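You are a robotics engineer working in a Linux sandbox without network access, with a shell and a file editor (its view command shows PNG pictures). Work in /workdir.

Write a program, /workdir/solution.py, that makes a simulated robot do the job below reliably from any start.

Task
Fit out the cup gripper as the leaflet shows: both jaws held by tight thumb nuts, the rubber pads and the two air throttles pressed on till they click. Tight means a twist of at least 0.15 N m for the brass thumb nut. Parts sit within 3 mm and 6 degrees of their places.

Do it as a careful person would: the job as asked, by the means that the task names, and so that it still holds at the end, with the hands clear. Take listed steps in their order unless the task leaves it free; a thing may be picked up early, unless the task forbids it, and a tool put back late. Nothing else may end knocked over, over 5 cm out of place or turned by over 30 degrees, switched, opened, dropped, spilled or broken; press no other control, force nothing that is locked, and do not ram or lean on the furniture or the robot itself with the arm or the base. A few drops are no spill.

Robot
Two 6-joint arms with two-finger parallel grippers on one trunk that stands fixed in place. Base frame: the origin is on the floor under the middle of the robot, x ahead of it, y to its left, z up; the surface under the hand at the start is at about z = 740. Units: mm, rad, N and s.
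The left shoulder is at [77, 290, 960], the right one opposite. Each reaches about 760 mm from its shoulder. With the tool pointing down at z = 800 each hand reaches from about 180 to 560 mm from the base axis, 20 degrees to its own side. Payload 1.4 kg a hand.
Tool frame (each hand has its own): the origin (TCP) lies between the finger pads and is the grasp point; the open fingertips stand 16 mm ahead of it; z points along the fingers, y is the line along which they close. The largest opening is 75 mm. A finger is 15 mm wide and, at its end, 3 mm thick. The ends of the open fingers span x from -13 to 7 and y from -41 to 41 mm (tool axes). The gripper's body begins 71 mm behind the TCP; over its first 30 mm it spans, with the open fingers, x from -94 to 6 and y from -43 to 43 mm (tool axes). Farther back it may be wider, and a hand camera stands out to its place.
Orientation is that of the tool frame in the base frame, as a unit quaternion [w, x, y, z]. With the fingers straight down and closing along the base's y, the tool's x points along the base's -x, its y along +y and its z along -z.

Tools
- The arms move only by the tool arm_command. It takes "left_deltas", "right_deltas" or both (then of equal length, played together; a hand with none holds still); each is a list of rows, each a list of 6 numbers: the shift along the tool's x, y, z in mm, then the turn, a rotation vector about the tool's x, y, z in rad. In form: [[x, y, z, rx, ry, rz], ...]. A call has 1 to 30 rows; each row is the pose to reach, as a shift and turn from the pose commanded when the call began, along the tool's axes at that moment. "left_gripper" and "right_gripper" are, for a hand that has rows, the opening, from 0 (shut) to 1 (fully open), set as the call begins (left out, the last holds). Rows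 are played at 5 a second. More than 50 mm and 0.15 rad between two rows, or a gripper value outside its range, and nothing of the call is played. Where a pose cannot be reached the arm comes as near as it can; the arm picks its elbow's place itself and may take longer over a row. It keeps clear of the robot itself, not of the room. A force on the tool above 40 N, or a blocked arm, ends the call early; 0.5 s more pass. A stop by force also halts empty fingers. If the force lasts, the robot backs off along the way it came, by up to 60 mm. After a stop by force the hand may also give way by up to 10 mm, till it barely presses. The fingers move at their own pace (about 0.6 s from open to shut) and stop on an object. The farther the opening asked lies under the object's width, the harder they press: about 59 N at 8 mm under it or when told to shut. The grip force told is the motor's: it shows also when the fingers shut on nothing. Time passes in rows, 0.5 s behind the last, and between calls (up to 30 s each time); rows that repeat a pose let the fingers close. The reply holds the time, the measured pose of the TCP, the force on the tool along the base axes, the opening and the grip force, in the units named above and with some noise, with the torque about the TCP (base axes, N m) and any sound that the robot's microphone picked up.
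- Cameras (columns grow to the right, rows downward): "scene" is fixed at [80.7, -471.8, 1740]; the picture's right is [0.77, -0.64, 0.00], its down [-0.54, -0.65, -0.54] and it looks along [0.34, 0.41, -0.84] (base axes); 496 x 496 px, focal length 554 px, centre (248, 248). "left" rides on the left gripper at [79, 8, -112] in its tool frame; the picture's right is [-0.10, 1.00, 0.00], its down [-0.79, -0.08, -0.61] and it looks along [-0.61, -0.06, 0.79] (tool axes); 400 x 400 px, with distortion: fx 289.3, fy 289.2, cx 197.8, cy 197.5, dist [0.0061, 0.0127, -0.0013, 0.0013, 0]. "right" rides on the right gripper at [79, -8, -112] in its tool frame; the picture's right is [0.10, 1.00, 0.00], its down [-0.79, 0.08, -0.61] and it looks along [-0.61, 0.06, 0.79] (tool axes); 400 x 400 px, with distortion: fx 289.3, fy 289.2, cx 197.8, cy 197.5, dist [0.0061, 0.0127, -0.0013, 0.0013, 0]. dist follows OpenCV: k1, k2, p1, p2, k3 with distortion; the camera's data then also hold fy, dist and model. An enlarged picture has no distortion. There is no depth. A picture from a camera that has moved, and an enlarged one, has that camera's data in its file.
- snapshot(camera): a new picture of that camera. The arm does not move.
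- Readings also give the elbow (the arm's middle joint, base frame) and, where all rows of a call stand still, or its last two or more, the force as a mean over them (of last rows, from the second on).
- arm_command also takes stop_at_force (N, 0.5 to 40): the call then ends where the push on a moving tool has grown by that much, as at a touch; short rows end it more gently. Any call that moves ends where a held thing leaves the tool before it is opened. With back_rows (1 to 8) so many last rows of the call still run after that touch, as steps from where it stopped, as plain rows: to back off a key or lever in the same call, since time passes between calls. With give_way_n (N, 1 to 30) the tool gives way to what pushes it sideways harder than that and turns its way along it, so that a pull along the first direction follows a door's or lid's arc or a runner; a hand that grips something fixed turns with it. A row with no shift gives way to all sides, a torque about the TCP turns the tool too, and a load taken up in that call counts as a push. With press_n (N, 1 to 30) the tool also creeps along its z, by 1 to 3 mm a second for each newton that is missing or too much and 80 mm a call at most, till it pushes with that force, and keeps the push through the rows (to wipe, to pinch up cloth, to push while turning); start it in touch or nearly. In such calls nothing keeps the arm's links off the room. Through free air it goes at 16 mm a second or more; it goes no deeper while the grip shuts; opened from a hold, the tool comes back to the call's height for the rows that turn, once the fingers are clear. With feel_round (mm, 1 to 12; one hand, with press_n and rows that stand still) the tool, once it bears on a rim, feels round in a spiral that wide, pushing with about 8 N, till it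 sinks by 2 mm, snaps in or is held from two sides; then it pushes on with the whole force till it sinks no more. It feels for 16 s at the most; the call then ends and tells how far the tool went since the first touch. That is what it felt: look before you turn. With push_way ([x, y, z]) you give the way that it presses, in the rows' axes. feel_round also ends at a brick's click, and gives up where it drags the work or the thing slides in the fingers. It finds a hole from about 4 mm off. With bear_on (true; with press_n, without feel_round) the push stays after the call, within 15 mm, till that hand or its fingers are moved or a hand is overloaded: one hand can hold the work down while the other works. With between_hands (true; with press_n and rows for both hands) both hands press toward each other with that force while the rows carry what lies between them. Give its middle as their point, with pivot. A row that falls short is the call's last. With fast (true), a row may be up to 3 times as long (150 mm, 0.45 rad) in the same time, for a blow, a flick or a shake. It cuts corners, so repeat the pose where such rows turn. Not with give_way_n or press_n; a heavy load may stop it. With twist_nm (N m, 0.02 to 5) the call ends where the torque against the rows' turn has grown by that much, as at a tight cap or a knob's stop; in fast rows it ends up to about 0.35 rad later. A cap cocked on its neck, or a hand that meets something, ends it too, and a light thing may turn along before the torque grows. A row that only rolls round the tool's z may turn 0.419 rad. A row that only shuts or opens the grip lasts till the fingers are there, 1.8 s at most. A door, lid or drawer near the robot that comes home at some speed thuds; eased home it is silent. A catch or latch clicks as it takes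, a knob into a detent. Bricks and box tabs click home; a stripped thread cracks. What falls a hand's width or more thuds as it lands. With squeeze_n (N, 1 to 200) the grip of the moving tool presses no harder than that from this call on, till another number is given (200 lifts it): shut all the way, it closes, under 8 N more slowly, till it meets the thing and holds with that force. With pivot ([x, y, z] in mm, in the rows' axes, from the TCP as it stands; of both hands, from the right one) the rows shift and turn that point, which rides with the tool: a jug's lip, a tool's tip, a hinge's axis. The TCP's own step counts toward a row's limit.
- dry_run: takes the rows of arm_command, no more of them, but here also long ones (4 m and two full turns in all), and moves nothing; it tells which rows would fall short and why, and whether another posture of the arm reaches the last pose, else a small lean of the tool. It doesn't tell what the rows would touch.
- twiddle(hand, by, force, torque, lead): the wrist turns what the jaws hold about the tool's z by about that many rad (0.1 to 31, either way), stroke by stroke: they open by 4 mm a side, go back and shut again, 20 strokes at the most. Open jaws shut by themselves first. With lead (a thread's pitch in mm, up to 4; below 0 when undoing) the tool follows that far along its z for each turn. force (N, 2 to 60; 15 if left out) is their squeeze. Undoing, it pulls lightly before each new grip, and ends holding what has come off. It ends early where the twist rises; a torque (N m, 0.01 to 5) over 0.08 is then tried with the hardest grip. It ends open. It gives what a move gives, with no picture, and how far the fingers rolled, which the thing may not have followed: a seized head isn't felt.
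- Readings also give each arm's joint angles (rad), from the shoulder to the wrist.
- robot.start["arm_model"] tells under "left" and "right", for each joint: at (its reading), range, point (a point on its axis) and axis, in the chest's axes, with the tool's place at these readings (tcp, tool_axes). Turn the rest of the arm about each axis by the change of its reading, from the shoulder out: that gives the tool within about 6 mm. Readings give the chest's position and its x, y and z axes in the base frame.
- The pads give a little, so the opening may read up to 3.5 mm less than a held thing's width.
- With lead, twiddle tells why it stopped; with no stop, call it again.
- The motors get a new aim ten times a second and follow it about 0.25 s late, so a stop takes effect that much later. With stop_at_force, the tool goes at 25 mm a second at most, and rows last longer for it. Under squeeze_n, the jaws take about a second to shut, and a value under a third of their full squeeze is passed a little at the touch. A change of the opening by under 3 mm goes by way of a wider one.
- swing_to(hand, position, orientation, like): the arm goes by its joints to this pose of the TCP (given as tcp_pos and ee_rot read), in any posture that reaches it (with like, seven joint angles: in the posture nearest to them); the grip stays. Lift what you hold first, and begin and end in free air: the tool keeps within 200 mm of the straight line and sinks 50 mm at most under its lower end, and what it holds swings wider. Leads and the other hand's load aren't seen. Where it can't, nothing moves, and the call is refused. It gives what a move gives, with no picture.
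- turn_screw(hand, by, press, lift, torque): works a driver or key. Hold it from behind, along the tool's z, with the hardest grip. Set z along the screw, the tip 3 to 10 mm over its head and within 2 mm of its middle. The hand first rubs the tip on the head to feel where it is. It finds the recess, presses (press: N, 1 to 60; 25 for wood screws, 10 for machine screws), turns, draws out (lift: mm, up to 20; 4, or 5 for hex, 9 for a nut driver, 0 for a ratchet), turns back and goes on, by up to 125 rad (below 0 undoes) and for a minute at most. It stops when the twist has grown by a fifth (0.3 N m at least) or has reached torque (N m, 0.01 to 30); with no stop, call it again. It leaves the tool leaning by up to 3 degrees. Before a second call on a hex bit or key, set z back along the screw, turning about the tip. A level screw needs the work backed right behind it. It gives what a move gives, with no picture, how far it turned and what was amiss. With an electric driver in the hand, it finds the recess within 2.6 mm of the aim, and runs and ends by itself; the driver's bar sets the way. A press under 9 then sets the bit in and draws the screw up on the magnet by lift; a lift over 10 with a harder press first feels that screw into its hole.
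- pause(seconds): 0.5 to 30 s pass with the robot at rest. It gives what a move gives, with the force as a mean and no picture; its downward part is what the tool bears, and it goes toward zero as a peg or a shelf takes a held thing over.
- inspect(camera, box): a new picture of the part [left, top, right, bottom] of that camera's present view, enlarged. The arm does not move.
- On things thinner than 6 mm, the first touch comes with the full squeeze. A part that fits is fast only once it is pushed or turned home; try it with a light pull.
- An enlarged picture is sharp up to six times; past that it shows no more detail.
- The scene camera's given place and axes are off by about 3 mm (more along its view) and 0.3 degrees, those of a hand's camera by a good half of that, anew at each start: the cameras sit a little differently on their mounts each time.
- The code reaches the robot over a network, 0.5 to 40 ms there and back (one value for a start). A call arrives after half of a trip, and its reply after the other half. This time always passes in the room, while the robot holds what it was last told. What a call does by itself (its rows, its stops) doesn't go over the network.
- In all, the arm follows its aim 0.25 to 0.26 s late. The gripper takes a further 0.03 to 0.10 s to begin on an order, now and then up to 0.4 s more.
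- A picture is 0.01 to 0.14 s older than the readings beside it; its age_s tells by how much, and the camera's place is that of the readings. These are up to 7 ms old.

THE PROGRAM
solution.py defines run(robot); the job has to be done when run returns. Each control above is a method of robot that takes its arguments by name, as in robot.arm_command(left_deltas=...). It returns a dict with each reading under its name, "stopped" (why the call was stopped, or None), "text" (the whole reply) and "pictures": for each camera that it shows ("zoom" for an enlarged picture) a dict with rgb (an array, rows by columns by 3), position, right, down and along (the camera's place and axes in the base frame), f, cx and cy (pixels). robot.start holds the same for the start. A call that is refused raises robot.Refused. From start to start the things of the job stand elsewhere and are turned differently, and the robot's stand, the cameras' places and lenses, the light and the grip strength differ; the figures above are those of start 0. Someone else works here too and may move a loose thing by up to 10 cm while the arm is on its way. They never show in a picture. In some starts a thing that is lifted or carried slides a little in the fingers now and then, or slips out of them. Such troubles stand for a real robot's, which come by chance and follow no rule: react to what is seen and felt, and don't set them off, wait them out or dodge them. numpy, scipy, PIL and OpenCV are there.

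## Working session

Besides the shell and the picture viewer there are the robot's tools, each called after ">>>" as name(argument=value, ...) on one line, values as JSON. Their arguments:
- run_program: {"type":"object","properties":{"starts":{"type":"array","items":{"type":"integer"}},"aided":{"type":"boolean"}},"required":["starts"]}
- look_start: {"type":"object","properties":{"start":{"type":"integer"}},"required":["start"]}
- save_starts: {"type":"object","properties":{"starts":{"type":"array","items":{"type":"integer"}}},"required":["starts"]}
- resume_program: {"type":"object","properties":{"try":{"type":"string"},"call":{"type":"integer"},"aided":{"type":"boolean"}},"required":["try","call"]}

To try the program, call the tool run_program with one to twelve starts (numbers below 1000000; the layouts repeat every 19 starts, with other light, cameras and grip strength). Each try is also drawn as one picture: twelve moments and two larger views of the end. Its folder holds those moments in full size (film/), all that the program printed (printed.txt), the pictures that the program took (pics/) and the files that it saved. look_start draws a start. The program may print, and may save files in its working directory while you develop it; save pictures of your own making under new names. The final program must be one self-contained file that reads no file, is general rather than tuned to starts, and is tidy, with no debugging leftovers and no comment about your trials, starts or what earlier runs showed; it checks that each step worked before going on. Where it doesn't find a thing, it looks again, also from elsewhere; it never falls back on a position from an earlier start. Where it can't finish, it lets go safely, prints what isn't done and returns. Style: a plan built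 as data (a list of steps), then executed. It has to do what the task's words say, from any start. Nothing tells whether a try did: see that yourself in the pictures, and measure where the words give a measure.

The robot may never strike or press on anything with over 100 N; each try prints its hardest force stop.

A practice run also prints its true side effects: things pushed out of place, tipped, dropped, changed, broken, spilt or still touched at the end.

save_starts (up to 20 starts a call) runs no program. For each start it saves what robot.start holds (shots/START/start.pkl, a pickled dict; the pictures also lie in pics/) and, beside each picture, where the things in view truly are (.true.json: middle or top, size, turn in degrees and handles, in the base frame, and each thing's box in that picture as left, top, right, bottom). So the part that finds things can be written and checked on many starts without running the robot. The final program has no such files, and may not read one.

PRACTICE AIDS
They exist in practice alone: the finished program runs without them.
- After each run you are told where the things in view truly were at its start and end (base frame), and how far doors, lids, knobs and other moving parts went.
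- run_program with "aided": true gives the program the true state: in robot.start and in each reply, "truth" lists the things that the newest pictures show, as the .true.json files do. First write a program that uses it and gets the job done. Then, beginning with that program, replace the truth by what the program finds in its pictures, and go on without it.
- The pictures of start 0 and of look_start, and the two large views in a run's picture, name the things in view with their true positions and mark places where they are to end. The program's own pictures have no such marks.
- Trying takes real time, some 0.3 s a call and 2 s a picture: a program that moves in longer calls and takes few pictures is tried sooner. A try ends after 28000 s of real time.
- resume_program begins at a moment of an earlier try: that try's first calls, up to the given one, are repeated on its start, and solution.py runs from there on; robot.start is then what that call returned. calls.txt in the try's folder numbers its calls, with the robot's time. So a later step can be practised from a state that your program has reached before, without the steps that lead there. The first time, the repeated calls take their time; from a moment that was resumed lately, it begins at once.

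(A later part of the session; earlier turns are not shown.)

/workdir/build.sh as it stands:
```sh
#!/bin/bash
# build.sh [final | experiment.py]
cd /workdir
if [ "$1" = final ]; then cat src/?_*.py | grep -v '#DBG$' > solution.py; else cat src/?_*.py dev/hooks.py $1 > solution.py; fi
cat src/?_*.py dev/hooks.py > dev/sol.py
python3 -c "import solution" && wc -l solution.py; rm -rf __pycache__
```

```bash
cd /workdir && cat src/f_skills.py src/g_plan.py dev/hooks.py dev/fake.py
```

```text
# ---------------------------------------------------------------- handling parts

IN_HAND = (2, 0.7, 2, 0.01, 0.06, 0.02)     # how far a part may be from where it was gripped
DOUBT = 2.2                                 # how well a part's size in a picture tells its distance
NUDGE = 3.5                                 # the force that slips a part down its pin


def pick(bench, part, leg):
    """Closes in on a part, looking at it again at each stage, and lifts it. False if it has moved."""
    arm, kind = leg.arm, part.kind
    bench.use(arm)
    part.pose, arm.opening = leg.start, kind.width + PLAY
    arm.travel(arm.raised(part.pose @ leg.grip, 2 * part.middle[Z] + 8), wait=True)
    for stage in range(4):
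        if not bench.locate(arm, part, 10 if stage else 18, 0.45):
            arm.move(arm.aloft(arm.pose))
            return False
        miss = (part.pose @ leg.grip - arm.pose)[:3, 3]
        note('pick', stage, 'miss', miss, 'part', to_row(part.pose)); obs(arm, part)  #DBG
        if np.abs(miss).max() < 1.6:
            break
        arm.move(part.pose @ leg.grip, pace=0.35, settle=True)
    arm.grip(0.0)
    note('gripped', arm.read('width'), arm.read('grasp_force'))  #DBG
    if not -4.5 < arm.read('width') - kind.width < 2.5:
        raise Setback(f'the fingers did not close on the {kind.name}')
    bench.loose = [other for other in bench.loose if other is not part]
    held = inv(arm.pose) @ part.pose
    arm.held = Thing(kind.solids, shift(y=-apply(held, (kind.grip_x, 0, kind.grip_z))[Y]) @ held, kind)
    arm.move(arm.raised(arm.pose, 25), pace=0.4)
    check_grip(arm, [arm.look(arm.load.points, 8)], [])
    return True


def check_grip(arm, views, screens):
    """Measures how the held part sits between the fingers."""
    kept = match(views, [arm.load], [arm.hand, *screens], np.multiply(IN_HAND, 0.03), 0.4)
    slid = match(views, [arm.load], [arm.hand, *screens], IN_HAND, 5)
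    found = slid if slid.quality - 0.06 * slid.surprise > kept.quality else kept
    note('held', kept.quality, slid.quality, to_row(inv(arm.load.pose) @ found.motion @ arm.load.pose) * SC)  #DBG
    if found.quality < 0.33:
        raise Setback(f'the {arm.held.kind.name} does not sit in the fingers as it was taken')
    arm.held.pose = inv(arm.pose) @ found.motion @ arm.load.pose


def let_go(arm):
    """Opens the fingers, draws the hand up and returns the part."""
    part, arm.held = arm.load, None
    arm.grip(part.kind.width + PLAY)
    arm.move(arm.raised(arm.pose, 2 * part.middle[Z] + 5), pace=0.4, wait=True)
    return part


def set_down(bench, arm, spot):
    goal = spot @ inv(arm.held.pose)
    arm.travel(arm.raised(goal, 15), wait=True)
    check_grip(arm, [arm.look(arm.load.points, 8)], [])
    arm.move(shift(z=-3) @ spot @ inv(arm.held.pose), pace=0.2, settle=True)
    note('set down', to_row(arm.load.pose), arm.read('force'))  #DBG
    bench.loose.append(let_go(arm))


def fetch(bench, kind, seat):
    """Gets a part into a hand that can put it on the seat; returns that last leg of its way."""
    part = None
    for _ in range(8):
        part = part or bench.find(kind)
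        leg = plan_leg(bench, part, seat)
        if not leg.final:
            bench.scan(bench.look_over(apply(leg.end, part.middle), 400))
            leg = plan_leg(bench, part, seat)
        if not pick(bench, part, leg):
            part = None
        elif leg.final:
            return leg
        else:
            set_down(bench, leg.arm, leg.end)
            part = bench.loose[-1]
    raise Setback(f'the {kind.name} could not be picked up')


def take_bearings(bench, arm, point, screens, margin=35):
    """Corrects the arm's pose against the fixture; returns a whole view and one round a point."""
    views = [arm.look(), arm.look(point[None], margin)]
    screens = [arm.hand, *screens, *(part for part in bench.fitted.values() if part not in bench.fast)]
    found = search(views, [bench.fixture, *bench.fast], screens, (3, 3, 3, 0.006, 0.006, 0.006), 4, shift(*point))
    note('bearings', round(found.quality, 2), found.count, apply(found.motion, point) - point, to_row(found.motion)[3:] * 1e3)  #DBG
    if found.quality < 0.4 or found.surprise > 5:
        raise Setback('the cup gripper does not show as it should')
    arm.skew = inv(found.motion) @ arm.skew
    for view in views:
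        view.place(arm.pose @ arm.mount)
    return views


def off_seat(arm, part, seat, doubt):
    """How far a part is beside its seat and above it, if its distance from the camera is that doubtful."""
    offset, ray = (part.pose - seat)[:3, 3], unit(part.centre - (arm.pose @ arm.mount)[:3, 3])
    offset -= ray * np.clip(offset[:2] @ ray[:2] / (ray[:2] @ ray[:2]), -doubt, doubt)
    return norm(offset[:2]), offset[Z]


def sight(bench, arm, seat, doubt=0.0):
    """Looks at the held part and its seat; returns how far it is beside the seat, and above it."""
    views = take_bearings(bench, arm, (arm.pose @ PINCH)[:3, 3] - 8 * UP, [arm.load])
    check_grip(arm, views[1:] if arm.held.kind.round else views, bench.fitted.values())
    note('sight', to_row(inv(seat) @ arm.load.pose) * SC, 'F', arm.read('force'))  #DBG
    return off_seat(arm, arm.load, seat, doubt)


def lower(arm, seat, heights, forces, circle=0.0):
    """Lowers the held part through heights over its seat, pressing, circling and shaking a little."""
    heights, forces, circle = np.broadcast_arrays(heights, forces, circle)
    rows = []
    for row, (height, force, radius) in enumerate(zip(heights, forces, circle)):
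        goal = seat @ shift(radius * np.cos(row), radius * np.sin(row), height) @ inv(arm.held.pose)
        rows.append(arm.pressing(goal, -force * UP) + SHAKE / 2 * (-1) ** row * (row < len(heights) - 1))
    arm.play(rows)
    note('lower', heights[-1], forces[-1], to_row(inv(seat) @ arm.load.pose) * SC, 'F', arm.read('force'))  #DBG


def line_up(bench, arm, seat):
    """Brings the held part to just above the pin that it goes on."""
    sight(bench, arm, seat)
    if arm.strain(seat @ inv(arm.held.pose)) > 108:
        raise Setback(f'the {arm.held.kind.name} has slid too far in the fingers')
    for _ in range(2):
        arm.move(seat @ shift(z=arm.held.kind.entry + 4) @ inv(arm.held.pose), pace=0.25, settle=True)
        if sight(bench, arm, seat)[0] < 2:
            break


def slip_on(bench, arm, seat):
    """Lowers the held part down its pin; False where it does not go as far as it should."""
    rest, height = arm.held.kind.rest, (arm.load.pose - seat)[Z, 3]
    for circle in (0.0, 2.0, 3.5):
        share = np.linspace(0, 1, 9 + int(max(height - rest, 0) / 2 + 3 * circle))
        lower(arm, seat, height + share * (rest - 2 - height), NUDGE * share ** 4, circle * np.sin(np.pi * share))
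        if arm.clicked:
            return True
        beside, height = sight(bench, arm, seat, DOUBT)
        if height < rest or beside > 4:
            return beside < 1.8
    return False


def straddle(bench, arm, pose, opening, height):
    """Brings the open fingers down from a height to a pose astride something on the fixture."""
    bench.use(arm)
    arm.opening = opening
    go = arm.move if norm((arm.pose - pose)[:2, 3]) < 25 and not arm.adrift else arm.travel
    go(arm.raised(pose, height), wait=True)
    take_bearings(bench, arm, (pose @ PINCH)[:3, 3], [])
    arm.move(pose, pace=0.3, settle=True)


def bring(bench, step, seat):
    """Puts the step's part on its pin, still held; returns the arm and the seat as spun for it."""
    kind, part = step.kind, bench.fitted.get(step.name)
    if part:
        leg = plan_hold(bench, kind, part.pose, [thing for thing in bench.built if thing is not part])
        arm, seat = leg.arm, seat @ turn(Z, heading(inv(seat) @ leg.end) * kind.round)
        straddle(bench, arm, leg.start @ leg.grip, kind.width + PLAY, 2 * part.middle[Z] + 8)
        arm.grip(0.0)
        arm.held = Thing(kind.solids, inv(arm.pose) @ leg.start, kind)
        del bench.fitted[step.name]
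    else:
        leg = fetch(bench, kind, seat)
        arm, seat = leg.arm, leg.end
        arm.travel(arm.raised(seat @ inv(arm.held.pose), kind.entry + 14), wait=True)
        line_up(bench, arm, seat)
    for _ in range(3):
        if slip_on(bench, arm, seat):
            return arm, seat
        arm.move(arm.raised(arm.pose, kind.entry + 14 - (arm.load.pose - seat)[Z, 3]), pace=0.25, wait=True)
        line_up(bench, arm, seat)
    raise Setback(f'the {kind.name} does not go on')


def measure(bench, arm, views, part, spread):
    """Finds a part on the fixture anew."""
    screens = [arm.hand, *(thing for thing in bench.built if thing is not part)]
    seen = best_match(views, [Thing(part.solids, part.pose)], screens, spread, 5, 0.45)
    if seen is None:
        raise Setback(f'the {part.kind.name} is not where it was put')
    part.pose = seen.pose


def leave(bench, arm, seat, force, spread, tolerance):
    """Stops pressing with that force, lets go of the part, and checks that it sits on its seat."""
    lower(arm, seat, 0, np.linspace(force - 1, 0, int(force)))
    part = let_go(arm)
    part.pose = seat
    measure(bench, arm, take_bearings(bench, arm, seat[:3, 3] + 12 * UP, [part]), part, spread)
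    note('seated', to_row(inv(seat) @ part.pose) * SC)  #DBG
    if norm(off_seat(arm, part, seat, DOUBT)) > tolerance:
        raise Setback(f'the {part.kind.name} does not sit right')
    return part


# ---------------------------------------------------------------- jaws, pads and throttles

ON_PIN = (0.7, 0.7, 3, 0.02, 0.02, 0.01)    # how far fitted parts may be from where they belong
ON_SLIDER = (0.5, 0.7, 0.7, 0.003, 0.003, 0.05)
LONGEST_LEAD = 100.0                        # an aim farther beyond the hand counts as a blocked arm


def seat_jaw(bench, step, seat):
    """Sets a jaw on its slider's stud and dowel."""
    bench.fitted[step.name] = leave(bench, *bring(bench, step, seat), NUDGE, ON_SLIDER, 2.0)


def straighten(bench, jaw, seat):
    """Turns a loose jaw into line by closing the fingers on its outer pin where that belongs."""
    x, y = PINS[-1]
    leg = plan_hold(bench, PAD, seat @ shift(x, y if jaw.kind is LEFT_JAW else -y), bench.built)
    arm, pose = leg.arm, leg.end @ leg.grip
    straddle(bench, arm, pose, 36, 25)
    arm.grip(6)
    arm.move(pose, settle=True)
    arm.grip(36)
    arm.move(arm.raised(pose, 25), pace=0.4)


def press_on(bench, step, seat):
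    """Presses a pad or a throttle on, ever harder, till it clicks."""
    arm, seat = bring(bench, step, seat)
    give = norm((arm.frames(arm.pressing(arm.pose, -UP))[-1] - arm.reading)[:3, 3])
    force, most = NUDGE, min(16.0, LONGEST_LEAD / give)
    while not arm.clicked and force < most:
        lower(arm, seat, 0, np.minimum(force + np.linspace(0.6, 3, 5), most))
        force = min(force + 3, most)
    bench.fitted[step.name] = leave(bench, arm, seat, force, ON_PIN, 3.0 if arm.clicked else 1.2)
    bench.fast.append(bench.fitted[step.name])


# ---------------------------------------------------------------- thumb nuts

PITCH = 1.0
TIGHT = 0.28                                # N m: well over what is asked, as the reading holds friction too
ASKEW = 0.025                               # a jaw that is turned by more than this is set straight
LIGHT_GRIP, LET_GO = NUT.width - 2.6, NUT.width + 9


def swing(stroke, start, end, opening, gap, hop=0.0):
    """Sets the fingers and swings the hand round a nut, rising by `hop` on the way."""
    arm, phase = stroke.arm, np.linspace(0, np.pi, int(4 + 3 * abs(end - start)))
    spins, heights = start + (end - start) * (1 - np.cos(phase)) / 2, gap - 1.5 + hop * np.sin(phase)
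    arm.opening = opening
    arm.play(arm.angles(stroke.seat @ turn(Z, spins) @ shift(z=heights) @ stroke.grip), fast=True)
    note('swing', end, arm.read('torque'), arm.read('force'), arm.read('width'), arm.read('grasp_force'), to_row(inv(stroke.seat @ turn(Z, end)) @ arm.pose @ inv(stroke.grip)) * SC)  #DBG


def start_nut(bench, step, seat):
    """Sets a nut on the stud and gives it a first turn, so that the thread takes."""
    arm, spun = bring(bench, step, seat)
    gap, grip = (arm.load.pose - seat)[Z, 3], inv(arm.held.pose)
    lower(arm, spun, gap, np.linspace(NUDGE - 1, 0, 3))
    end = np.clip(swing_range(arm, NUT, spun, grip, [])[0], -1.4, -0.4)
    swing(Stroke(arm, spun, grip, 0, end), 0, end, 0, gap - 1.5)
    nut = let_go(arm)
    nut.pose = seat @ shift(z=gap)
    return nut


def gauge(bench, stroke, nut, jaw):
    """Looks at a nut and the jaw under it; returns the gap between them."""
    stroke.arm.rest()
    views = take_bearings(bench, stroke.arm, nut.centre, [])
    measure(bench, stroke.arm, views[1:], nut, (0.3, 0.3, 3, 0.003, 0.003, 0.003))
    gap = (nut.pose - stroke.seat)[Z, 3]
    nut.pose, jaw.pose = stroke.seat @ shift(z=gap), stroke.seat @ shift(z=-JAW_HEIGHT)
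    measure(bench, stroke.arm, views, jaw, ON_SLIDER)
    note('GAP', gap, 'jaw', to_row(inv(stroke.seat) @ jaw.pose) * SC)  #DBG
    return gap


def run_down(bench, stroke, nut, jaw, until):
    """Turns a nut with a light grip, stroke by stroke, till the gap under it is down to `until`."""
    advance = PITCH * (stroke.start - stroke.end) / (2 * np.pi)
    straddle(bench, stroke.arm, nut.pose @ turn(Z, stroke.start) @ stroke.grip, LET_GO + 6, 20)
    for _ in range(10):
        gap = gauge(bench, stroke, nut, jaw)
        if gap <= until + 0.15:
            return
        for gap in np.arange(gap, max(until, gap - 2), -advance):
            swing(stroke, stroke.start, stroke.end, LIGHT_GRIP, gap)
            swing(stroke, stroke.end, stroke.start, LET_GO, gap, hop=10)
        nut.pose = stroke.seat @ shift(z=gap - advance)
    raise Setback('the thumb nut does not run down')


def tighten(stroke):
    """Turns a nut home with a light grip, then on by small steps with a firm one till it is tight."""
    arm, middle = stroke.arm, (stroke.start + stroke.end) / 2
    for _ in range(12):
        swing(stroke, stroke.start, stroke.end, LIGHT_GRIP, 0)
        swing(stroke, stroke.end, middle + 0.25, LET_GO, 0.5, hop=8)
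        arm.grip(0.0)
        twists = [0.0]
        for spin in middle + 0.25 - 0.07 * np.arange(1, 10):
            arm.play([arm.angles(stroke.seat @ turn(Z, spin) @ stroke.grip)])
            twists.append(arm.read('torque')[Z])
            if sorted(twists)[-2] >= TIGHT or (len(twists) > 3 and max(twists) < TIGHT / 2):
                break
        arm.grip(LET_GO)
        note('twists', np.array(twists))  #DBG
        if sorted(twists)[-2] >= 0.9 * TIGHT:
            return
        swing(stroke, spin, stroke.start, LET_GO, 0, hop=8)
    raise Setback('the thumb nut does not get tight')


def screw_on(bench, step, seat):
    """Runs a thumb nut down its stud and tightens it, with the jaw under it in line."""
    if step.name not in bench.fitted:
        bench.fitted[step.name] = start_nut(bench, step, seat)
    nut, jaw, stroke = bench.fitted[step.name], bench.fitted[step.jaw], plan_stroke(bench, seat)
    note('stroke', stroke.arm.side, np.arccos(-stroke.grip[2, 2]), stroke.start, stroke.end)  #DBG
    run_down(bench, stroke, nut, jaw, 0.7)
    for _ in range(3):
        if abs(heading(inv(seat) @ jaw.pose)) > ASKEW:
            straighten(bench, jaw, seat)
            run_down(bench, stroke, nut, jaw, 0.7)
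    checkpoint(bench, 'near', stroke=stroke)  #DBG
    tighten(stroke)
    stroke.arm.move(stroke.arm.raised(stroke.arm.pose, 20), pace=0.4)
    if gauge(bench, stroke, nut, jaw) > 1.2:
        raise Setback('the thumb nut has jammed above the jaw')
    bench.fast += [jaw, nut]


# ---------------------------------------------------------------- after a setback

def free_hands(bench):
    """Sets down what a hand still holds, and lifts the hands clear of the work."""
    for arm in bench.arms:
        if arm.held and arm.read('width') < 4:
            lost, arm.held = arm.load, None
            lost.pose = shift(*lost.centre[:2], TABLE) @ shift(*-lost.middle[:2])
            bench.loose.append(lost)
        if arm.held and not arm.clicked:
            arm.move(arm.aloft(arm.pose), pace=0.4)
            things = bench.built + bench.loose
            spots = (free_spots(arm.held, things)[:, None] @ turn(Z, SPINS if arm.held.kind.round else [0])).reshape(-1, 4, 4)
            hands = spots @ inv(arm.held.pose)
            set_down(bench, arm, spots[np.argmin(arm.strain(hands) + crowding(hands, arm.held.kind.width + PLAY, things))])
        arm.held = None
        arm.grip(max(arm.opening, 40.0))
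        arm.move(arm.aloft(arm.pose), pace=0.4)


def withdraw(bench):
    free_hands(bench)
    for arm in bench.arms:
        arm.park()


def look_at_seat(bench, step, seat):
    """Notes whether the step's part has been left on its pin."""
    bench.fitted.pop(step.name, None)
    arm = bench.arms[int(seat[Y, 3] < 0)]
    bench.look_from_above(arm, seat[:3, 3], (250, 0.6, 0))
    options = [Thing(step.kind.solids, seat @ shift(z=z), step.kind) for z in np.arange(0, step.kind.entry, 5)]
    views = take_bearings(bench, arm, seat[:3, 3] + 15 * UP, options[:1], 50)
    part = best_match(views, options, [arm.hand, *bench.built], (1, 1, 3, 0.03, 0.03, 0.05), 5, 0.6)
    note('on seat', part and to_row(inv(seat) @ part.pose) * SC)  #DBG
    if part:
        bench.fitted[step.name] = part


# ---------------------------------------------------------------- the job

# A step fits a part of a kind at a place on the fixture; a pad's place is given on its jaw.
Step = namedtuple('Step', 'name skill kind place jaw', defaults=[None])
PLAN = [
    Step('left jaw', seat_jaw, LEFT_JAW, (STUD_X, SLIDER_Y, SLIDER_TOP)),
    Step('right jaw', seat_jaw, RIGHT_JAW, (STUD_X, -SLIDER_Y, SLIDER_TOP)),
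    Step('left thumb nut', screw_on, NUT, (STUD_X, SLIDER_Y, SLIDER_TOP + JAW_HEIGHT), 'left jaw'),
    Step('right thumb nut', screw_on, NUT, (STUD_X, -SLIDER_Y, SLIDER_TOP + JAW_HEIGHT), 'right jaw'),
    Step('right inner pad', press_on, PAD, (PINS[0][X], -PINS[0][Y], JAW_HEIGHT), 'right jaw'),
    Step('right outer pad', press_on, PAD, (PINS[1][X], -PINS[1][Y], JAW_HEIGHT), 'right jaw'),
    Step('left inner pad', press_on, PAD, (*PINS[0], JAW_HEIGHT), 'left jaw'),
    Step('left outer pad', press_on, PAD, (*PINS[1], JAW_HEIGHT), 'left jaw'),
    Step('blue throttle', press_on, BLUE_THROTTLE, (PORT_X, SLIDER_Y, PORT_SEAT)),
    Step('red throttle', press_on, RED_THROTTLE, (PORT_X, -SLIDER_Y, PORT_SEAT)),
]
ATTEMPTS = 6


def persist(robot, bench, action):
    """Runs an action, freeing the hands and trying again after each setback; True if it got done."""
    for attempt in range(ATTEMPTS):
        try:
            if attempt:
                free_hands(bench)
            action(attempt > 0)
            return True
        except (Setback, robot.Refused) as setback:
            print(f'Setback: {setback}')
            note('SETBACK', setback, [(f.name, f.lineno) for f in traceback.extract_tb(setback.__traceback__)][2:])  #DBG
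    return False


def carry_out(bench, step, again):
    checkpoint(bench, 'begin ' + step.name)  #DBG
    seat = (bench.fitted[step.jaw] if step.kind is PAD else bench.fixture).pose @ shift(*step.place)
    if again:
        look_at_seat(bench, step, seat)
    for arm in bench.arms:
        arm.clicked &= step.name in bench.fitted
    step.skill(bench, step, seat)


def run(robot):
    bench, left = Bench(robot), list(PLAN)
    if persist(robot, bench, lambda again: bench.survey([step.kind for step in PLAN])):
        while left and persist(robot, bench, lambda again: carry_out(bench, left[0], again)):
            left.pop(0)
    checkpoint(bench, 'end')  #DBG
    persist(robot, bench, lambda again: withdraw(bench))
    print('Not done: ' + ', '.join(step.name for step in left) if left else 'The cup gripper is fitted out.')


# ======== development hooks ========
import pickle, os, time, traceback, io, re
np.set_printoptions(precision=2, suppress=True, linewidth=220)
SC = np.array([1, 1, 1, 1e3, 1e3, 1e3])
class G: real = {}; calls = 0; clock = 0; log = None; rec = None; nsk = 0; sketch = True; out = '.'
def note(*a):
    if G.log is None: G.log = open(G.out + '/notes.txt', 'w')
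    print(f'[{G.calls} {G.clock:.0f}s]', *[round(float(x), 3) if isinstance(x, (float, np.floating)) else x for x in a], file=G.log, flush=True)
def sounds(arm): return {k: v for k, v in arm.reply.items() if not re.match('left_|right_|chest|left joints|right joints|pictures|text|truth|clock|stop', k)}
def sketch(views, things, screens, motion, hits, row):
    if not G.sketch: return
    moved = [Thing(t.solids, motion @ t.pose) for t in things]; ims = []
    for v in views:
        im = cv2.resize((255 * (v.image / 255.) ** 0.7).astype(np.uint8), None, fx=1.5, fy=1.5, interpolation=cv2.INTER_CUBIC)
        s = max(2, 0.3 * v.focal / norm(moved[0].centre - v.eye))
        P, n, d, w = find_edges(v, moved, screens, s); uv = v.pixels(P); r = d - dot(uv, n)
        for p, ri, wi in zip(uv, r, w): cv2.circle(im, tuple(np.round(((p + .5) * 1.5 - .5) * 16).astype(int).tolist()), 18, (0, 255, 0) if abs(ri) < .6 * s and wi > .15 else (255, 0, 255), -1, cv2.LINE_AA, 4)
        im = np.ascontiguousarray(im[::-1, ::-1])
        cv2.putText(im, f'{G.calls} q{sum(hits) / max(len(hits), 20):.2f} n{len(hits)} {(row * SC).round(1).tolist()}', (4, 20), 0, .55, (0, 255, 255), 1); ims.append(im)
    os.makedirs(G.out + '/sk', exist_ok=True); G.nsk += 1
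    cv2.imwrite(f'{G.out}/sk/{G.calls:04d}_{G.nsk:04d}.jpg', np.hstack(ims)[:, :, ::-1])
class Tap:
    def __init__(s, robot):
        s.r = robot; s.start = robot.start; s.Refused = robot.Refused; G.rec = open('rec.pkl', 'wb'); pickle.dump(dict(robot.start), G.rec)
    def __getattr__(s, name):
        def call(**k):
            t = time.time(); r = getattr(s.r, name)(**k); G.real[name] = G.real.get(name, 0) + time.time() - t; G.calls += 1; G.clock = r.get('clock', G.clock)
            pickle.dump((G.calls, name, k, {**r, 'pictures': {c: {a: b for a, b in p.items() if a != 'rgb'} for c, p in r.get('pictures', {}).items()}}), G.rec); G.rec.flush()
            return r
        return call
class Pk(pickle.Pickler):
    def persistent_id(s, o):
        if type(o).__name__ in ('Tap', 'Replay'): return 'robot'
        if isinstance(o, Kind): return 'kind:' + o.name
        if isinstance(o, type) and globals().get(o.__name__) is o and o.__module__ == Thing.__module__: return 'cls:' + o.__name__
def unpk(path, robot):
    class U(pickle.Unpickler):
        def persistent_load(s, i): return robot if i == 'robot' else next(k for k in KINDS if k.name == i[5:]) if i[:5] == 'kind:' else globals()[i[4:]]
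    return U(open(path, 'rb')).load()
def obs(arm, part):
    with open(G.out + '/obs.pkl', 'ab') as f: pickle.dump((G.calls, arm.sign, arm.solve(arm.reading), part.kind.name, apply(inv(arm.pose), part.centre), part.middle[2]), f)
_match, _vinit = match, View.__init__
def _v(s, picture, pose): _vinit(s, picture, pose); s.call = G.calls
View.__init__ = _v
def match(views, things, screens, spread, reach, frame=None, *start):
    sk, G.sketch = G.sketch, G.sketch and not start
    m = _match(views, things, screens, spread, reach, frame, *start); G.sketch = sk
    if start:
        if m.quality > G.q + .02: note('search', G.q, '->', m.quality); G.q = m.quality; sketch(views, things, screens, m.motion, [m.quality] * max(20, m.count), np.zeros(6))
    else: G.q = m.quality
    if G.rec and not start:
        nm = lambda t: (next((k.name for k in KINDS if k.solids is t.solids), None) or (t.kind.name if t.kind else 'fixture' if len(t.solids) > 12 else round(2 * (t.solids[1].corners[0, 1] - FINGER[0, 2]), 2)), t.pose)
        with open('matches.pkl', 'ab') as f: pickle.dump(dict(views=[(v.call, v.focal, v.middle, v.axes, v.eye) for v in views], things=[nm(t) for t in things], screens=[nm(t) for t in screens], spread=spread, reach=reach, frame=frame, m=tuple(m), by=[f.name for f in traceback.extract_stack()[-5:-1]]), f)
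    return m
def checkpoint(bench, tag, **k):
    note('CHECKPOINT', tag); os.makedirs(G.out + '/ck', exist_ok=True)
    try: Pk(open(f'{G.out}/ck/{G.calls}.pkl', 'wb')).dump(dict(bench=bench, tag=tag, **k))
    except Exception as e: note('no checkpoint', repr(e))
_run = run
def run(robot):
    t = time.process_time()
    try: (globals().get('experiment') or _run)(Tap(robot))
    except Exception: note(traceback.format_exc()); print(traceback.format_exc()[-100:])
    note('cpu', time.process_time() - t, {k: round(v) for k, v in G.real.items()})
# smoke test: ideal kinematics, no vision.  fake.py start [experiment.py]
import sys; sys.path.insert(0,'/workdir/dev')
import sol,util
from sol import *
G.log=open('/tmp/notes.txt','w'); G.out='/tmp'; G.sketch=False
class Fake:
    class Refused(Exception): pass
    def __init__(s,i):
        s.start=pickle.load(open(f'/workdir/shots/{i}/start.pkl','rb')); s.r=dict(s.start); s.r['stopped']=None; s.t=0; s.pics=0
    def arm_command(s,**k):
        side='left' if 'left_deltas' in k else 'right'; arm=ARMS[side]; rows=np.array(k[side+'_deltas']); G.calls+=1
        P=np.array([np.eye(4)]+[from_row(r) for r in rows]); st=to_row(inv(P[:-1])@P[1:]); f=3 if k.get('fast') else 1
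        assert len(rows)<=30 and norm(st[:,:3],axis=1).max()<50*f and norm(st[:,3:],axis=1).max()<.15*f and 0<=k[side+'_gripper']<=1
        T=arm.aim@P[-1]; s.r=dict(s.r); s.r[side+'_tcp_pos']=T[:3,3]; s.r[side+'_ee_rot']=np.roll(Rotation.from_matrix(T[:3,:3]).as_quat(),1)
        w=k[side+'_gripper']*75; s.r[side+'_width']=max(w,19.5); s.r[side+'_grasp_force']=min(59,max(0,(20.5-w)*7.4)); s.r['heard']='snap'; s.r[side+'_torque']=[0,0,.35]; G.clock+=.5+.2*len(rows); return s.r
    def swing_to(s,**k): return s.r
    def inspect(s,**k): G.calls+=1; s.pics+=1; return dict(pictures=dict(zoom=s.start['pictures'][k['camera']]))
ARMS={}
_play=Arm.play
def play(s,*a,**k): ARMS[s.side]=s; return _play(s,*a,**k)
Arm.play=play; Arm.pressing=(lambda f:lambda s,p,F:f(s,p,0*F))(Arm.pressing)
def fmatch(views,things,screens,spread,reach,frame=None):
    find_edges(views[0],things,screens,2); return Match(np.eye(4),.9,200,0)
sol.match=fmatch
i=int(sys.argv[1]); R=Fake(i)
FP=pickle.load(open('/workdir/dev/fixposes.pkl','rb'))
names={'left gripper jaw':LEFT_JAW,'right gripper jaw':RIGHT_JAW,'brass thumb nut':NUT,'rubber grip pad':PAD,'blue air throttle':BLUE_THROTTLE,'red air throttle':RED_THROTTLE}
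Bench.spot_fixture=lambda s,arm:Thing(fixture_solids(),shift(*FP[i][:2,3],740))
def scan(b,arm):
    if not b.loose and not b.fitted:
        for t in util.truth(i):
            k=names[t['name']]; p=Thing(k.solids,None,k); p.pose=shift(*t['centre'][:2],740)@turn(Z,0 if k.round else np.radians(t['yaw']+90))@shift(*-p.middle[:2]); b.loose.append(p)
    return []
Bench.scan=scan
Bench.find=lambda b,kind:min([p for p in b.loose if p.kind is kind],key=lambda p:norm(p.centre-b.fixture.centre))
sol.checkpoint=lambda b,tag,**k:print(tag,round(G.clock),end='; ')
if len(sys.argv)>2: exec(open(sys.argv[2]).read(),sol.__dict__); sol.experiment(R)
else: sol._run(R)
print('ok',G.calls,'calls',round(G.clock),'s',R.pics,'pictures')
```

```bash
cd /workdir && sed -i 's/def fmatch(views,things,screens,spread,reach,frame=None):/def fmatch(views,things,screens,spread,reach,frame=None,*a):/' dev/fake.py && ./build.sh && time python3 dev/fake.py 5; cat dev/sum.sh dev/n.sh dev/th.py dev/sk.py; nproc
```

```text
1516 solution.py
begin left jaw 37; begin right jaw 61; begin left thumb nut 92; near 195; begin right thumb nut 204; near 310; begin right inner pad 319; begin right outer pad 347; begin left inner pad 369; begin left outer pad 391; begin blue throttle 412; begin red throttle 461; end 488; The cup gripper is fitted out.
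ok 334 calls 495 s 110 pictures
#!/bin/bash
# sum.sh run [regex]
for d in /workdir/runs/$(printf %03d $1)_*; do echo "== $(basename $d)"; grep CHECKPOINT $d/notes.txt | grep -v near | sed -E 's/\[([0-9]+) ([0-9]+)s\] CHECKPOINT (begin )?(.)[a-z]* ?(.?)[a-z]* ?(.?).*/\4\5\6@\1:\2/' | tr '\n' ' '; echo; grep -E "${2:-SETBACK|Error|trouble|twists|cpu}" $d/notes.txt | cut -c1-230; grep HEARD $d/notes.txt | sed -E 's/\[([0-9]+) .*HEARD /\1:/' | tr '\n' ' '; echo; done
#!/bin/bash
# n.sh run start from to [exclude regex]
awk -v a=$3 -v b=$4 '{c=substr($1,2)+0} c>=a&&c<=b' /workdir/runs/$(printf %03d $1)_start$2/notes.txt | grep -vE "${5:-^$}" | sed -E 's/ +/ /g; s/\[ /[/g; s/([0-9]\.[0-9])[0-9]([] ])/\1\2/3g' | cut -c1-200
# th.py run start name from to : truth history
import sys; sys.path.insert(0,'/workdir/dev')
import replay
s,R=replay.records(replay.rundir(sys.argv[1],sys.argv[2])); seen=set()
for n,name,k,r in R:
    for t in r.get('truth',[]):
        if sys.argv[3] in t.get('name',''):
            v=(*[int(x) for x in t['centre']],t.get('yaw'),*[int(x) for x in t.get('size',[])],*[(a,b) for a,b in t.items() if a not in('centre','yaw','size','name','box','boxes','seen_in','camera')])
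            if v[:4] not in seen and int(sys.argv[4])<=n<=int(sys.argv[5]): print(n,*v,end=' | ')
            seen.add(v[:4])
print()
#!/usr/bin/env python3
# sk.py ncol size item... ; item = run:start:call[:k] (sketch) or run:start:pCALL (plain picture)
import sys,glob,cv2,numpy as np
sys.path.insert(0,'/workdir/dev')
from util import mont
from replay import rundir,Replay
ims=[];lab=[]
for it in sys.argv[3:]:
    r,s,cs,*k=it.split(':'); d='/tmp' if r=='t' else rundir(r,s)
    for c in cs.split(','):
        if c[0]=='p':
            FL=Replay(d).files; a,_,b=c[1:].partition('-')
            for n in range(int(a),int(b or a)+1):
                for f in [f for k_,f in FL.items() if k_==n]: ims.append((255*(cv2.imread(f)[::-1,::-1,::-1]/255.)**.75).astype(np.uint8)); lab.append(f'{s}:{n}')
        else:
            F=sorted(glob.glob(f'{d}/sk/{int(c):04d}_*.jpg'))
            for f in ([F[int(k[0])]] if k else F):
                im=cv2.imread(f)[:,:,::-1]
                for j in range(im.shape[1]//600): ims.append(im[:,600*j:600*j+600]); lab.append('')
mont(ims,int(sys.argv[1]),int(sys.argv[2]),'/tmp/a.png',lab); print(len(ims))
2
real	0m10.196s
user	0m10.381s
sys	0m0.516s
```

>>> run_program(starts=[21,22,25,26,29,36,37,38,39,42,27,31], aided=true)

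```text
start 21: the program ran to its end; ended at 747 s after 513 calls; force stops 0; side effects: none; picture: runs/022_start21/film.png
truly, at the start (base frame, mm): left gripper jaw middle [374.0, -43.0, 755.0], turned 54.0 degrees; right gripper jaw middle [412.0, 218.0, 755.0], turned -42.0 degrees; brass thumb nut middle [528.0, -119.0, 747.0], turned -177.0 degrees; brass thumb nut middle [387.0, -245.0, 747.0], turned 110.0 degrees; rubber grip pad middle [429.0, 316.0, 752.0], turned -95.0 degrees; rubber grip pad middle [497.0, 346.0, 752.0], turned -66.0 degrees; rubber grip pad middle [486.0, 529.0, 752.0], turned -44.0 degrees; rubber grip pad middle [619.0, 301.0, 752.0], turned 54.0 degrees; blue air throttle middle [429.0, -195.0, 757.0], turned -174.0 degrees; red air throttle middle [399.0, -150.0, 757.0], turned -116.0 degrees
truly, at the end (base frame, mm): left gripper jaw middle [529.0, 108.0, 821.0], turned -90.0 degrees; right gripper jaw middle [529.0, 31.0, 821.0], turned -89.0 degrees; brass thumb nut middle [588.0, 103.0, 827.0], turned -125.0 degrees; brass thumb nut middle [588.0, 37.0, 827.0], turned 167.0 degrees; rubber grip pad middle [474.0, 30.0, 833.0], turned -125.0 degrees; rubber grip pad middle [525.0, 112.0, 833.0], turned -93.0 degrees; rubber grip pad middle [474.0, 109.0, 833.0], turned -67.0 degrees; rubber grip pad middle [525.0, 27.0, 833.0], turned 29.0 degrees; blue air throttle middle [640.0, 103.0, 820.0], turned -121.0 degrees; red air throttle middle [640.0, 37.0, 820.0], turned -56.0 degrees
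Setback: stopped in row 9 (left hand): the held thing left the tool; the commanded pose is now the measured one
The cup gripper is fitted out.

start 22: the program ran to its end; ended at 211 s after 160 calls; force stops 0; side effects: none; picture: runs/022_start22/film.png
truly, at the start (base frame, mm): left gripper jaw middle [513.0, -176.0, 755.0], turned 85.0 degrees; right gripper jaw middle [619.0, 181.0, 755.0], turned 117.0 degrees; brass thumb nut middle [533.0, -298.0, 747.0], turned 63.0 degrees; brass thumb nut middle [449.0, -249.0, 747.0], turned 172.0 degrees; rubber grip pad middle [375.0, 396.0, 752.0], turned 160.0 degrees; rubber grip pad middle [430.0, 326.0, 752.0], turned 67.0 degrees; rubber grip pad middle [566.0, 367.0, 752.0], turned 28.0 degrees; rubber grip pad middle [690.0, 311.0, 752.0], turned 67.0 degrees; blue air throttle middle [485.0, -374.0, 757.0], turned 99.0 degrees; red air throttle middle [765.0, -229.0, 757.0], turned 17.0 degrees
truly, at the end (base frame, mm): left gripper jaw middle [578.0, 59.0, 821.0], turned -90.0 degrees; right gripper jaw middle [619.0, 181.0, 755.0], turned 117.0 degrees; brass thumb nut middle [533.0, -298.0, 747.0], turned 63.0 degrees; brass thumb nut middle [449.0, -249.0, 747.0], turned 172.0 degrees; rubber grip pad middle [375.0, 396.0, 752.0], turned 160.0 degrees; rubber grip pad middle [430.0, 326.0, 752.0], turned 67.0 degrees; rubber grip pad middle [566.0, 367.0, 752.0], turned 28.0 degrees; rubber grip pad middle [690.0, 311.0, 752.0], turned 67.0 degrees; blue air throttle middle [485.0, -374.0, 757.0], turned 99.0 degrees; red air throttle middle [765.0, -229.0, 757.0], turned 17.0 degrees
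Setback: no hand gets at the right jaw
Setback: no hand gets at the right jaw
Setback: no hand gets at the right jaw
Setback: no hand gets at the right jaw
Setback: no hand gets at the right jaw
Setback: no hand gets at the right jaw
Not done: right jaw, left thumb nut, right thumb nut, right inner pad, right outer pad, left inner pad, left outer pad, blue throttle, red throttle

start 25: the program ran to its end; ended at 784 s after 527 calls; force stops 0; side effects: none; picture: runs/022_start25/film.png
truly, at the start (base frame, mm): left gripper jaw middle [393.0, -169.0, 755.0], turned -177.0 degrees; right gripper jaw middle [575.0, 172.0, 755.0], turned -153.0 degrees; brass thumb nut middle [534.0, -200.0, 747.0], turned -85.0 degrees; brass thumb nut middle [493.0, -324.0, 747.0], turned -125.0 degrees; rubber grip pad middle [477.0, 240.0, 752.0], turned -131.0 degrees; rubber grip pad middle [504.0, 330.0, 752.0], turned 22.0 degrees; rubber grip pad middle [453.0, 314.0, 752.0], turned -119.0 degrees; rubber grip pad middle [576.0, 272.0, 752.0], turned 97.0 degrees; blue air throttle middle [682.0, -360.0, 757.0], turned -76.0 degrees; red air throttle middle [687.0, -194.0, 757.0], turned -144.0 degrees
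truly, at the end (base frame, mm): left gripper jaw middle [528.0, 59.0, 821.0], turned -90.0 degrees; right gripper jaw middle [529.0, -18.0, 821.0], turned -90.0 degrees; brass thumb nut middle [588.0, 53.0, 827.0], turned -18.0 degrees; brass thumb nut middle [588.0, -13.0, 827.0], turned -23.0 degrees; rubber grip pad middle [524.0, -22.0, 833.0], turned -147.0 degrees; rubber grip pad middle [473.0, 60.0, 833.0], turned 2.0 degrees; rubber grip pad middle [524.0, 63.0, 833.0], turned -165.0 degrees; rubber grip pad middle [473.0, -19.0, 833.0], turned 81.0 degrees; blue air throttle middle [640.0, 53.0, 820.0], turned -23.0 degrees; red air throttle middle [640.0, -13.0, 820.0], turned -120.0 degrees
The cup gripper is fitted out.

start 26: the program ran to its end; ended at 1010 s after 666 calls; force stops 0; side effects: none; picture: runs/022_start26/film.png
truly, at the start (base frame, mm): left gripper jaw middle [379.0, -99.0, 755.0], turned 125.0 degrees; right gripper jaw middle [412.0, 112.0, 755.0], turned 35.0 degrees; brass thumb nut middle [450.0, -263.0, 747.0], turned 46.0 degrees; brass thumb nut middle [509.0, -217.0, 747.0], turned -19.0 degrees; rubber grip pad middle [469.0, 343.0, 752.0], turned 88.0 degrees; rubber grip pad middle [462.0, 294.0, 752.0], turned 74.0 degrees; rubber grip pad middle [668.0, 257.0, 752.0], turned 10.0 degrees; rubber grip pad middle [537.0, 201.0, 752.0], turned 62.0 degrees; blue air throttle middle [713.0, -301.0, 757.0], turned -40.0 degrees; red air throttle middle [551.0, -186.0, 757.0], turned -128.0 degrees
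truly, at the end (base frame, mm): left gripper jaw middle [528.0, 9.0, 821.0], turned -90.0 degrees; right gripper jaw middle [529.0, -68.0, 821.0], turned -90.0 degrees; brass thumb nut middle [588.0, -63.0, 827.0], turned 96.0 degrees; brass thumb nut middle [588.0, 3.0, 827.0], turned 0.0 degrees; rubber grip pad middle [473.0, 9.0, 833.0], turned 70.0 degrees; rubber grip pad middle [524.0, 13.0, 833.0], turned 35.0 degrees; rubber grip pad middle [473.0, -68.0, 833.0], turned -23.0 degrees; rubber grip pad middle [524.0, -72.0, 833.0], turned 36.0 degrees; blue air throttle middle [640.0, 3.0, 820.0], turned -36.0 degrees; red air throttle middle [640.0, -63.0, 820.0], turned -111.0 degrees
Setback: stopped in row 5 (right hand): the held thing left the tool; the commanded pose is now the measured one
Setback: the blue throttle does not sit in the fingers as it was taken
The cup gripper is fitted out.

start 29: the program ran to its end; ended at 731 s after 495 calls; force stops 0; side effects: none; picture: runs/022_start29/film.png
truly, at the start (base frame, mm): left gripper jaw middle [527.0, -132.0, 755.0], turned 82.0 degrees; right gripper jaw middle [300.0, 117.0, 755.0], turned 6.0 degrees; brass thumb nut middle [321.0, -297.0, 747.0], turned 175.0 degrees; brass thumb nut middle [486.0, -409.0, 747.0], turned -75.0 degrees; rubber grip pad middle [292.0, 316.0, 752.0], turned -140.0 degrees; rubber grip pad middle [491.0, 294.0, 752.0], turned -26.0 degrees; rubber grip pad middle [658.0, 381.0, 752.0], turned -105.0 degrees; rubber grip pad middle [448.0, 242.0, 752.0], turned -101.0 degrees; blue air throttle middle [744.0, -271.0, 757.0], turned -57.0 degrees; red air throttle middle [454.0, -266.0, 757.0], turned -125.0 degrees
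truly, at the end (base frame, mm): left gripper jaw middle [528.0, 59.0, 821.0], turned -90.0 degrees; right gripper jaw middle [529.0, -19.0, 821.0], turned -90.0 degrees; brass thumb nut middle [588.0, 53.0, 827.0], turned -117.0 degrees; brass thumb nut middle [588.0, -13.0, 827.0], turned -25.0 degrees; rubber grip pad middle [473.0, 59.0, 833.0], turned 99.0 degrees; rubber grip pad middle [473.0, -19.0, 833.0], turned -49.0 degrees; rubber grip pad middle [524.0, 63.0, 833.0], turned -141.0 degrees; rubber grip pad middle [524.0, -23.0, 833.0], turned -118.0 degrees; blue air throttle middle [640.0, 53.0, 820.0], turned 3.0 degrees; red air throttle middle [640.0, -13.0, 820.0], turned -138.0 degrees
The cup gripper is fitted out.

start 36: the program ran to its end; ended at 693 s after 488 calls; force stops 0; side effects: none; picture: runs/022_start36/film.png
truly, at the start (base frame, mm): left gripper jaw middle [407.0, -145.0, 755.0], turned -88.0 degrees; right gripper jaw middle [389.0, 102.0, 755.0], turned -128.0 degrees; brass thumb nut middle [455.0, -365.0, 747.0], turned -160.0 degrees; brass thumb nut middle [375.0, -391.0, 747.0], turned -177.0 degrees; rubber grip pad middle [347.0, 295.0, 752.0], turned -14.0 degrees; rubber grip pad middle [501.0, 167.0, 752.0], turned -46.0 degrees; rubber grip pad middle [458.0, 279.0, 752.0], turned 79.0 degrees; rubber grip pad middle [642.0, 221.0, 752.0], turned -77.0 degrees; blue air throttle middle [589.0, -311.0, 757.0], turned -127.0 degrees; red air throttle middle [566.0, -173.0, 757.0], turned -97.0 degrees
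truly, at the end (base frame, mm): left gripper jaw middle [528.0, 9.0, 821.0], turned -90.0 degrees; right gripper jaw middle [528.0, -69.0, 821.0], turned -90.0 degrees; brass thumb nut middle [588.0, 3.0, 827.0], turned -123.0 degrees; brass thumb nut middle [588.0, -63.0, 827.0], turned -168.0 degrees; rubber grip pad middle [473.0, 9.0, 833.0], turned -24.0 degrees; rubber grip pad middle [473.0, -69.0, 833.0], turned -69.0 degrees; rubber grip pad middle [524.0, 13.0, 833.0], turned 53.0 degrees; rubber grip pad middle [524.0, -73.0, 833.0], turned -107.0 degrees; red air throttle middle [640.0, -63.0, 820.0], turned -79.0 degrees
The cup gripper is fitted out.

start 37: the program ran to its end; ended at 568 s after 447 calls; force stops 0; side effects: none; picture: runs/022_start37/film.png
truly, at the start (base frame, mm): left gripper jaw middle [447.0, -158.0, 755.0], turned 153.0 degrees; right gripper jaw middle [453.0, 125.0, 755.0], turned -55.0 degrees; brass thumb nut middle [358.0, -253.0, 747.0], turned 9.0 degrees; rubber grip pad middle [427.0, 383.0, 752.0], turned 132.0 degrees; rubber grip pad middle [337.0, 251.0, 752.0], turned -169.0 degrees; rubber grip pad middle [622.0, 331.0, 752.0], turned 117.0 degrees; rubber grip pad middle [476.0, 271.0, 752.0], turned -85.0 degrees; blue air throttle middle [585.0, -324.0, 757.0], turned 4.0 degrees; red air throttle middle [525.0, -388.0, 757.0], turned 141.0 degrees
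truly, at the end (base frame, mm): left gripper jaw middle [387.0, -234.0, 754.0], turned -96.0 degrees; right gripper jaw middle [453.0, 125.0, 755.0], turned -55.0 degrees; brass thumb nut middle [357.0, -254.0, 747.0], turned 8.0 degrees; brass thumb nut middle [543.0, -300.0, 747.0], turned 91.0 degrees; rubber grip pad middle [427.0, 383.0, 752.0], turned 132.0 degrees; rubber grip pad middle [337.0, 251.0, 752.0], turned -169.0 degrees; rubber grip pad middle [622.0, 331.0, 752.0], turned 117.0 degrees; rubber grip pad middle [476.0, 271.0, 752.0], turned -85.0 degrees; blue air throttle middle [585.0, -324.0, 757.0], turned 4.0 degrees; red air throttle middle [525.0, -388.0, 757.0], turned 141.0 degrees
Setback: stopped in row 9 (right hand): the held thing left the tool; the commanded pose is now the measured one
Setback: no left jaw was found
Setback: no left jaw was found
Setback: no left jaw was found
Setback: no left jaw was found
Setback: no left jaw was found
Not done: left jaw, right jaw, left thumb nut, right thumb nut, right inner pad, right outer pad, left inner pad, left outer pad, blue throttle, red throttle

start 38: the program ran to its end; ended at 835 s after 572 calls; force stops 0; side effects: none; picture: runs/022_start38/film.png
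truly, at the start (base frame, mm): left gripper jaw middle [423.0, -113.0, 755.0], turned -101.0 degrees; right gripper jaw middle [410.0, 144.0, 755.0], turned 75.0 degrees; brass thumb nut middle [451.0, -280.0, 747.0], turned 2.0 degrees; brass thumb nut middle [475.0, -397.0, 747.0], turned 121.0 degrees; rubber grip pad middle [374.0, 396.0, 752.0], turned -85.0 degrees; rubber grip pad middle [436.0, 208.0, 752.0], turned -123.0 degrees; rubber grip pad middle [483.0, 233.0, 752.0], turned -88.0 degrees; rubber grip pad middle [589.0, 288.0, 752.0], turned 114.0 degrees; blue air throttle middle [556.0, -444.0, 757.0], turned -81.0 degrees; red air throttle middle [629.0, -151.0, 757.0], turned -8.0 degrees
truly, at the end (base frame, mm): left gripper jaw middle [528.0, 59.0, 821.0], turned -90.0 degrees; right gripper jaw middle [529.0, -19.0, 821.0], turned -90.0 degrees; brass thumb nut middle [588.0, 53.0, 827.0], turned 15.0 degrees; brass thumb nut middle [588.0, -13.0, 827.0], turned 159.0 degrees; rubber grip pad middle [473.0, 59.0, 833.0], turned -101.0 degrees; rubber grip pad middle [525.0, -23.0, 833.0], turned -135.0 degrees; rubber grip pad middle [474.0, -20.0, 833.0], turned -102.0 degrees; rubber grip pad middle [524.0, 63.0, 833.0], turned 87.0 degrees; blue air throttle middle [640.0, 53.0, 820.0], turned 1.0 degrees; red air throttle middle [640.0, -13.0, 820.0], turned 16.0 degrees
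The cup gripper is fitted out.

start 39: the program ran to its end; ended at 688 s after 471 calls; force stops 0; side effects: none; picture: runs/022_start39/film.png
truly, at the start (base frame, mm): left gripper jaw middle [367.0, -23.0, 755.0], turned -131.0 degrees; right gripper jaw middle [350.0, 128.0, 755.0], turned -175.0 degrees; brass thumb nut middle [557.0, -77.0, 747.0], turned 163.0 degrees; brass thumb nut middle [464.0, -162.0, 747.0], turned 153.0 degrees; rubber grip pad middle [482.0, 351.0, 752.0], turned 4.0 degrees; rubber grip pad middle [555.0, 205.0, 752.0], turned -83.0 degrees; rubber grip pad middle [507.0, 287.0, 752.0], turned -52.0 degrees; rubber grip pad middle [601.0, 230.0, 752.0], turned 147.0 degrees; blue air throttle middle [493.0, -254.0, 757.0], turned 172.0 degrees; red air throttle middle [692.0, -177.0, 757.0], turned 103.0 degrees
truly, at the end (base frame, mm): left gripper jaw middle [528.0, 109.0, 821.0], turned -90.0 degrees; right gripper jaw middle [528.0, 32.0, 821.0], turned -90.0 degrees; brass thumb nut middle [588.0, 103.0, 827.0], turned -165.0 degrees; brass thumb nut middle [588.0, 37.0, 827.0], turned -178.0 degrees; rubber grip pad middle [473.0, 109.0, 833.0], turned 6.0 degrees; rubber grip pad middle [524.0, 28.0, 833.0], turned -111.0 degrees; rubber grip pad middle [524.0, 113.0, 833.0], turned -79.0 degrees; rubber grip pad middle [473.0, 31.0, 833.0], turned 123.0 degrees; blue air throttle middle [640.0, 103.0, 820.0], turned -128.0 degrees; red air throttle middle [640.0, 37.0, 820.0], turned 134.0 degrees
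The cup gripper is fitted out.

start 42: the program ran to its end; ended at 796 s after 563 calls; force stops 0; side effects: none; picture: runs/022_start42/film.png
truly, at the start (base frame, mm): left gripper jaw middle [326.0, 41.0, 755.0], turned 153.0 degrees; right gripper jaw middle [477.0, 247.0, 755.0], turned 111.0 degrees; brass thumb nut middle [422.0, -74.0, 747.0], turned 12.0 degrees; brass thumb nut middle [295.0, -110.0, 747.0], turned 124.0 degrees; rubber grip pad middle [373.0, 371.0, 752.0], turned -171.0 degrees; rubber grip pad middle [533.0, 397.0, 752.0], turned -88.0 degrees; rubber grip pad middle [504.0, 351.0, 752.0], turned -139.0 degrees; rubber grip pad middle [578.0, 339.0, 752.0], turned -73.0 degrees; blue air throttle middle [667.0, -293.0, 757.0], turned 162.0 degrees; red air throttle middle [557.0, -170.0, 757.0], turned 117.0 degrees
truly, at the end (base frame, mm): left gripper jaw middle [528.0, 159.0, 821.0], turned -90.0 degrees; right gripper jaw middle [529.0, 82.0, 821.0], turned -90.0 degrees; brass thumb nut middle [588.0, 153.0, 827.0], turned 64.0 degrees; brass thumb nut middle [588.0, 87.0, 827.0], turned -169.0 degrees; rubber grip pad middle [473.0, 159.0, 833.0], turned -170.0 degrees; rubber grip pad middle [524.0, 163.0, 833.0], turned -112.0 degrees; rubber grip pad middle [473.0, 82.0, 833.0], turned -133.0 degrees; rubber grip pad middle [524.0, 78.0, 833.0], turned -94.0 degrees; blue air throttle middle [640.0, 153.0, 820.0], turned -124.0 degrees; red air throttle middle [640.0, 87.0, 820.0], turned 163.0 degrees
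Setback: stopped in row 10 (left hand): the held thing left the tool; the commanded pose is now the measured one
Setback: stopped in row 10 (left hand): the held thing left the tool; the commanded pose is now the measured one
The cup gripper is fitted out.

start 27: the program ran to its end; ended at 199 s after 161 calls; force stops 0; side effects: none; picture: runs/022_start27/film.png
truly, at the start (base frame, mm): left gripper jaw middle [397.0, -128.0, 755.0], turned -62.0 degrees; right gripper jaw middle [567.0, 137.0, 755.0], turned -83.0 degrees; brass thumb nut middle [483.0, -226.0, 747.0], turned -29.0 degrees; brass thumb nut middle [528.0, -287.0, 747.0], turned -61.0 degrees; rubber grip pad middle [488.0, 297.0, 752.0], turned 77.0 degrees; rubber grip pad middle [438.0, 143.0, 752.0], turned -150.0 degrees; rubber grip pad middle [657.0, 322.0, 752.0], turned -72.0 degrees; rubber grip pad middle [436.0, 258.0, 752.0], turned 17.0 degrees; blue air throttle middle [617.0, -195.0, 757.0], turned 33.0 degrees; red air throttle middle [574.0, -322.0, 757.0], turned 90.0 degrees
truly, at the end (base frame, mm): left gripper jaw middle [528.0, 59.0, 821.0], turned -90.0 degrees; right gripper jaw middle [584.0, 147.0, 755.0], turned -60.0 degrees; brass thumb nut middle [483.0, -226.0, 747.0], turned -29.0 degrees; brass thumb nut middle [528.0, -287.0, 747.0], turned -61.0 degrees; rubber grip pad middle [488.0, 297.0, 752.0], turned 77.0 degrees; rubber grip pad middle [438.0, 143.0, 752.0], turned -150.0 degrees; rubber grip pad middle [657.0, 322.0, 752.0], turned -72.0 degrees; rubber grip pad middle [436.0, 258.0, 752.0], turned 17.0 degrees; blue air throttle middle [617.0, -195.0, 757.0], turned 33.0 degrees; red air throttle middle [574.0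, -322.0, 757.0], turned 90.0 degrees
Setback: stopped in row 8 (left hand): the held thing left the tool; the commanded pose is now the measured one
Setback: no hand gets at the right jaw
Setback: no hand gets at the right jaw
Setback: no hand gets at the right jaw
Setback: no hand gets at the right jaw
Setback: no hand gets at the right jaw
Not done: right jaw, left thumb nut, right thumb nut, right inner pad, right outer pad, left inner pad, left outer pad, blue throttle, red throttle

start 31: the program ran to its end; ended at 743 s after 509 calls; force stops 0; side effects: none; picture: runs/022_start31/film.png
truly, at the start (base frame, mm): left gripper jaw middle [370.0, -51.0, 755.0], turned 9.0 degrees; right gripper jaw middle [493.0, 235.0, 755.0], turned 8.0 degrees; brass thumb nut middle [454.0, -159.0, 747.0], turned -48.0 degrees; brass thumb nut middle [549.0, -196.0, 747.0], turned 53.0 degrees; rubber grip pad middle [399.0, 311.0, 752.0], turned -138.0 degrees; rubber grip pad middle [541.0, 366.0, 752.0], turned 118.0 degrees; rubber grip pad middle [706.0, 430.0, 752.0], turned 33.0 degrees; rubber grip pad middle [575.0, 243.0, 752.0], turned -127.0 degrees; blue air throttle middle [465.0, -253.0, 757.0], turned -5.0 degrees; red air throttle middle [556.0, -155.0, 757.0], turned -101.0 degrees
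truly, at the end (base frame, mm): left gripper jaw middle [528.0, 109.0, 821.0], turned -90.0 degrees; right gripper jaw middle [528.0, 32.0, 821.0], turned -90.0 degrees; brass thumb nut middle [588.0, 103.0, 827.0], turned 11.0 degrees; brass thumb nut middle [588.0, 37.0, 827.0], turned 36.0 degrees; rubber grip pad middle [473.0, 31.0, 833.0], turned -144.0 degrees; rubber grip pad middle [524.0, 113.0, 833.0], turned 102.0 degrees; rubber grip pad middle [473.0, 109.0, 833.0], turned 10.0 degrees; rubber grip pad middle [524.0, 28.0, 833.0], turned -144.0 degrees; blue air throttle middle [640.0, 103.0, 820.0], turned 53.0 degrees; red air throttle middle [640.0, 37.0, 820.0], turned -140.0 degrees
The cup gripper is fitted out.
```

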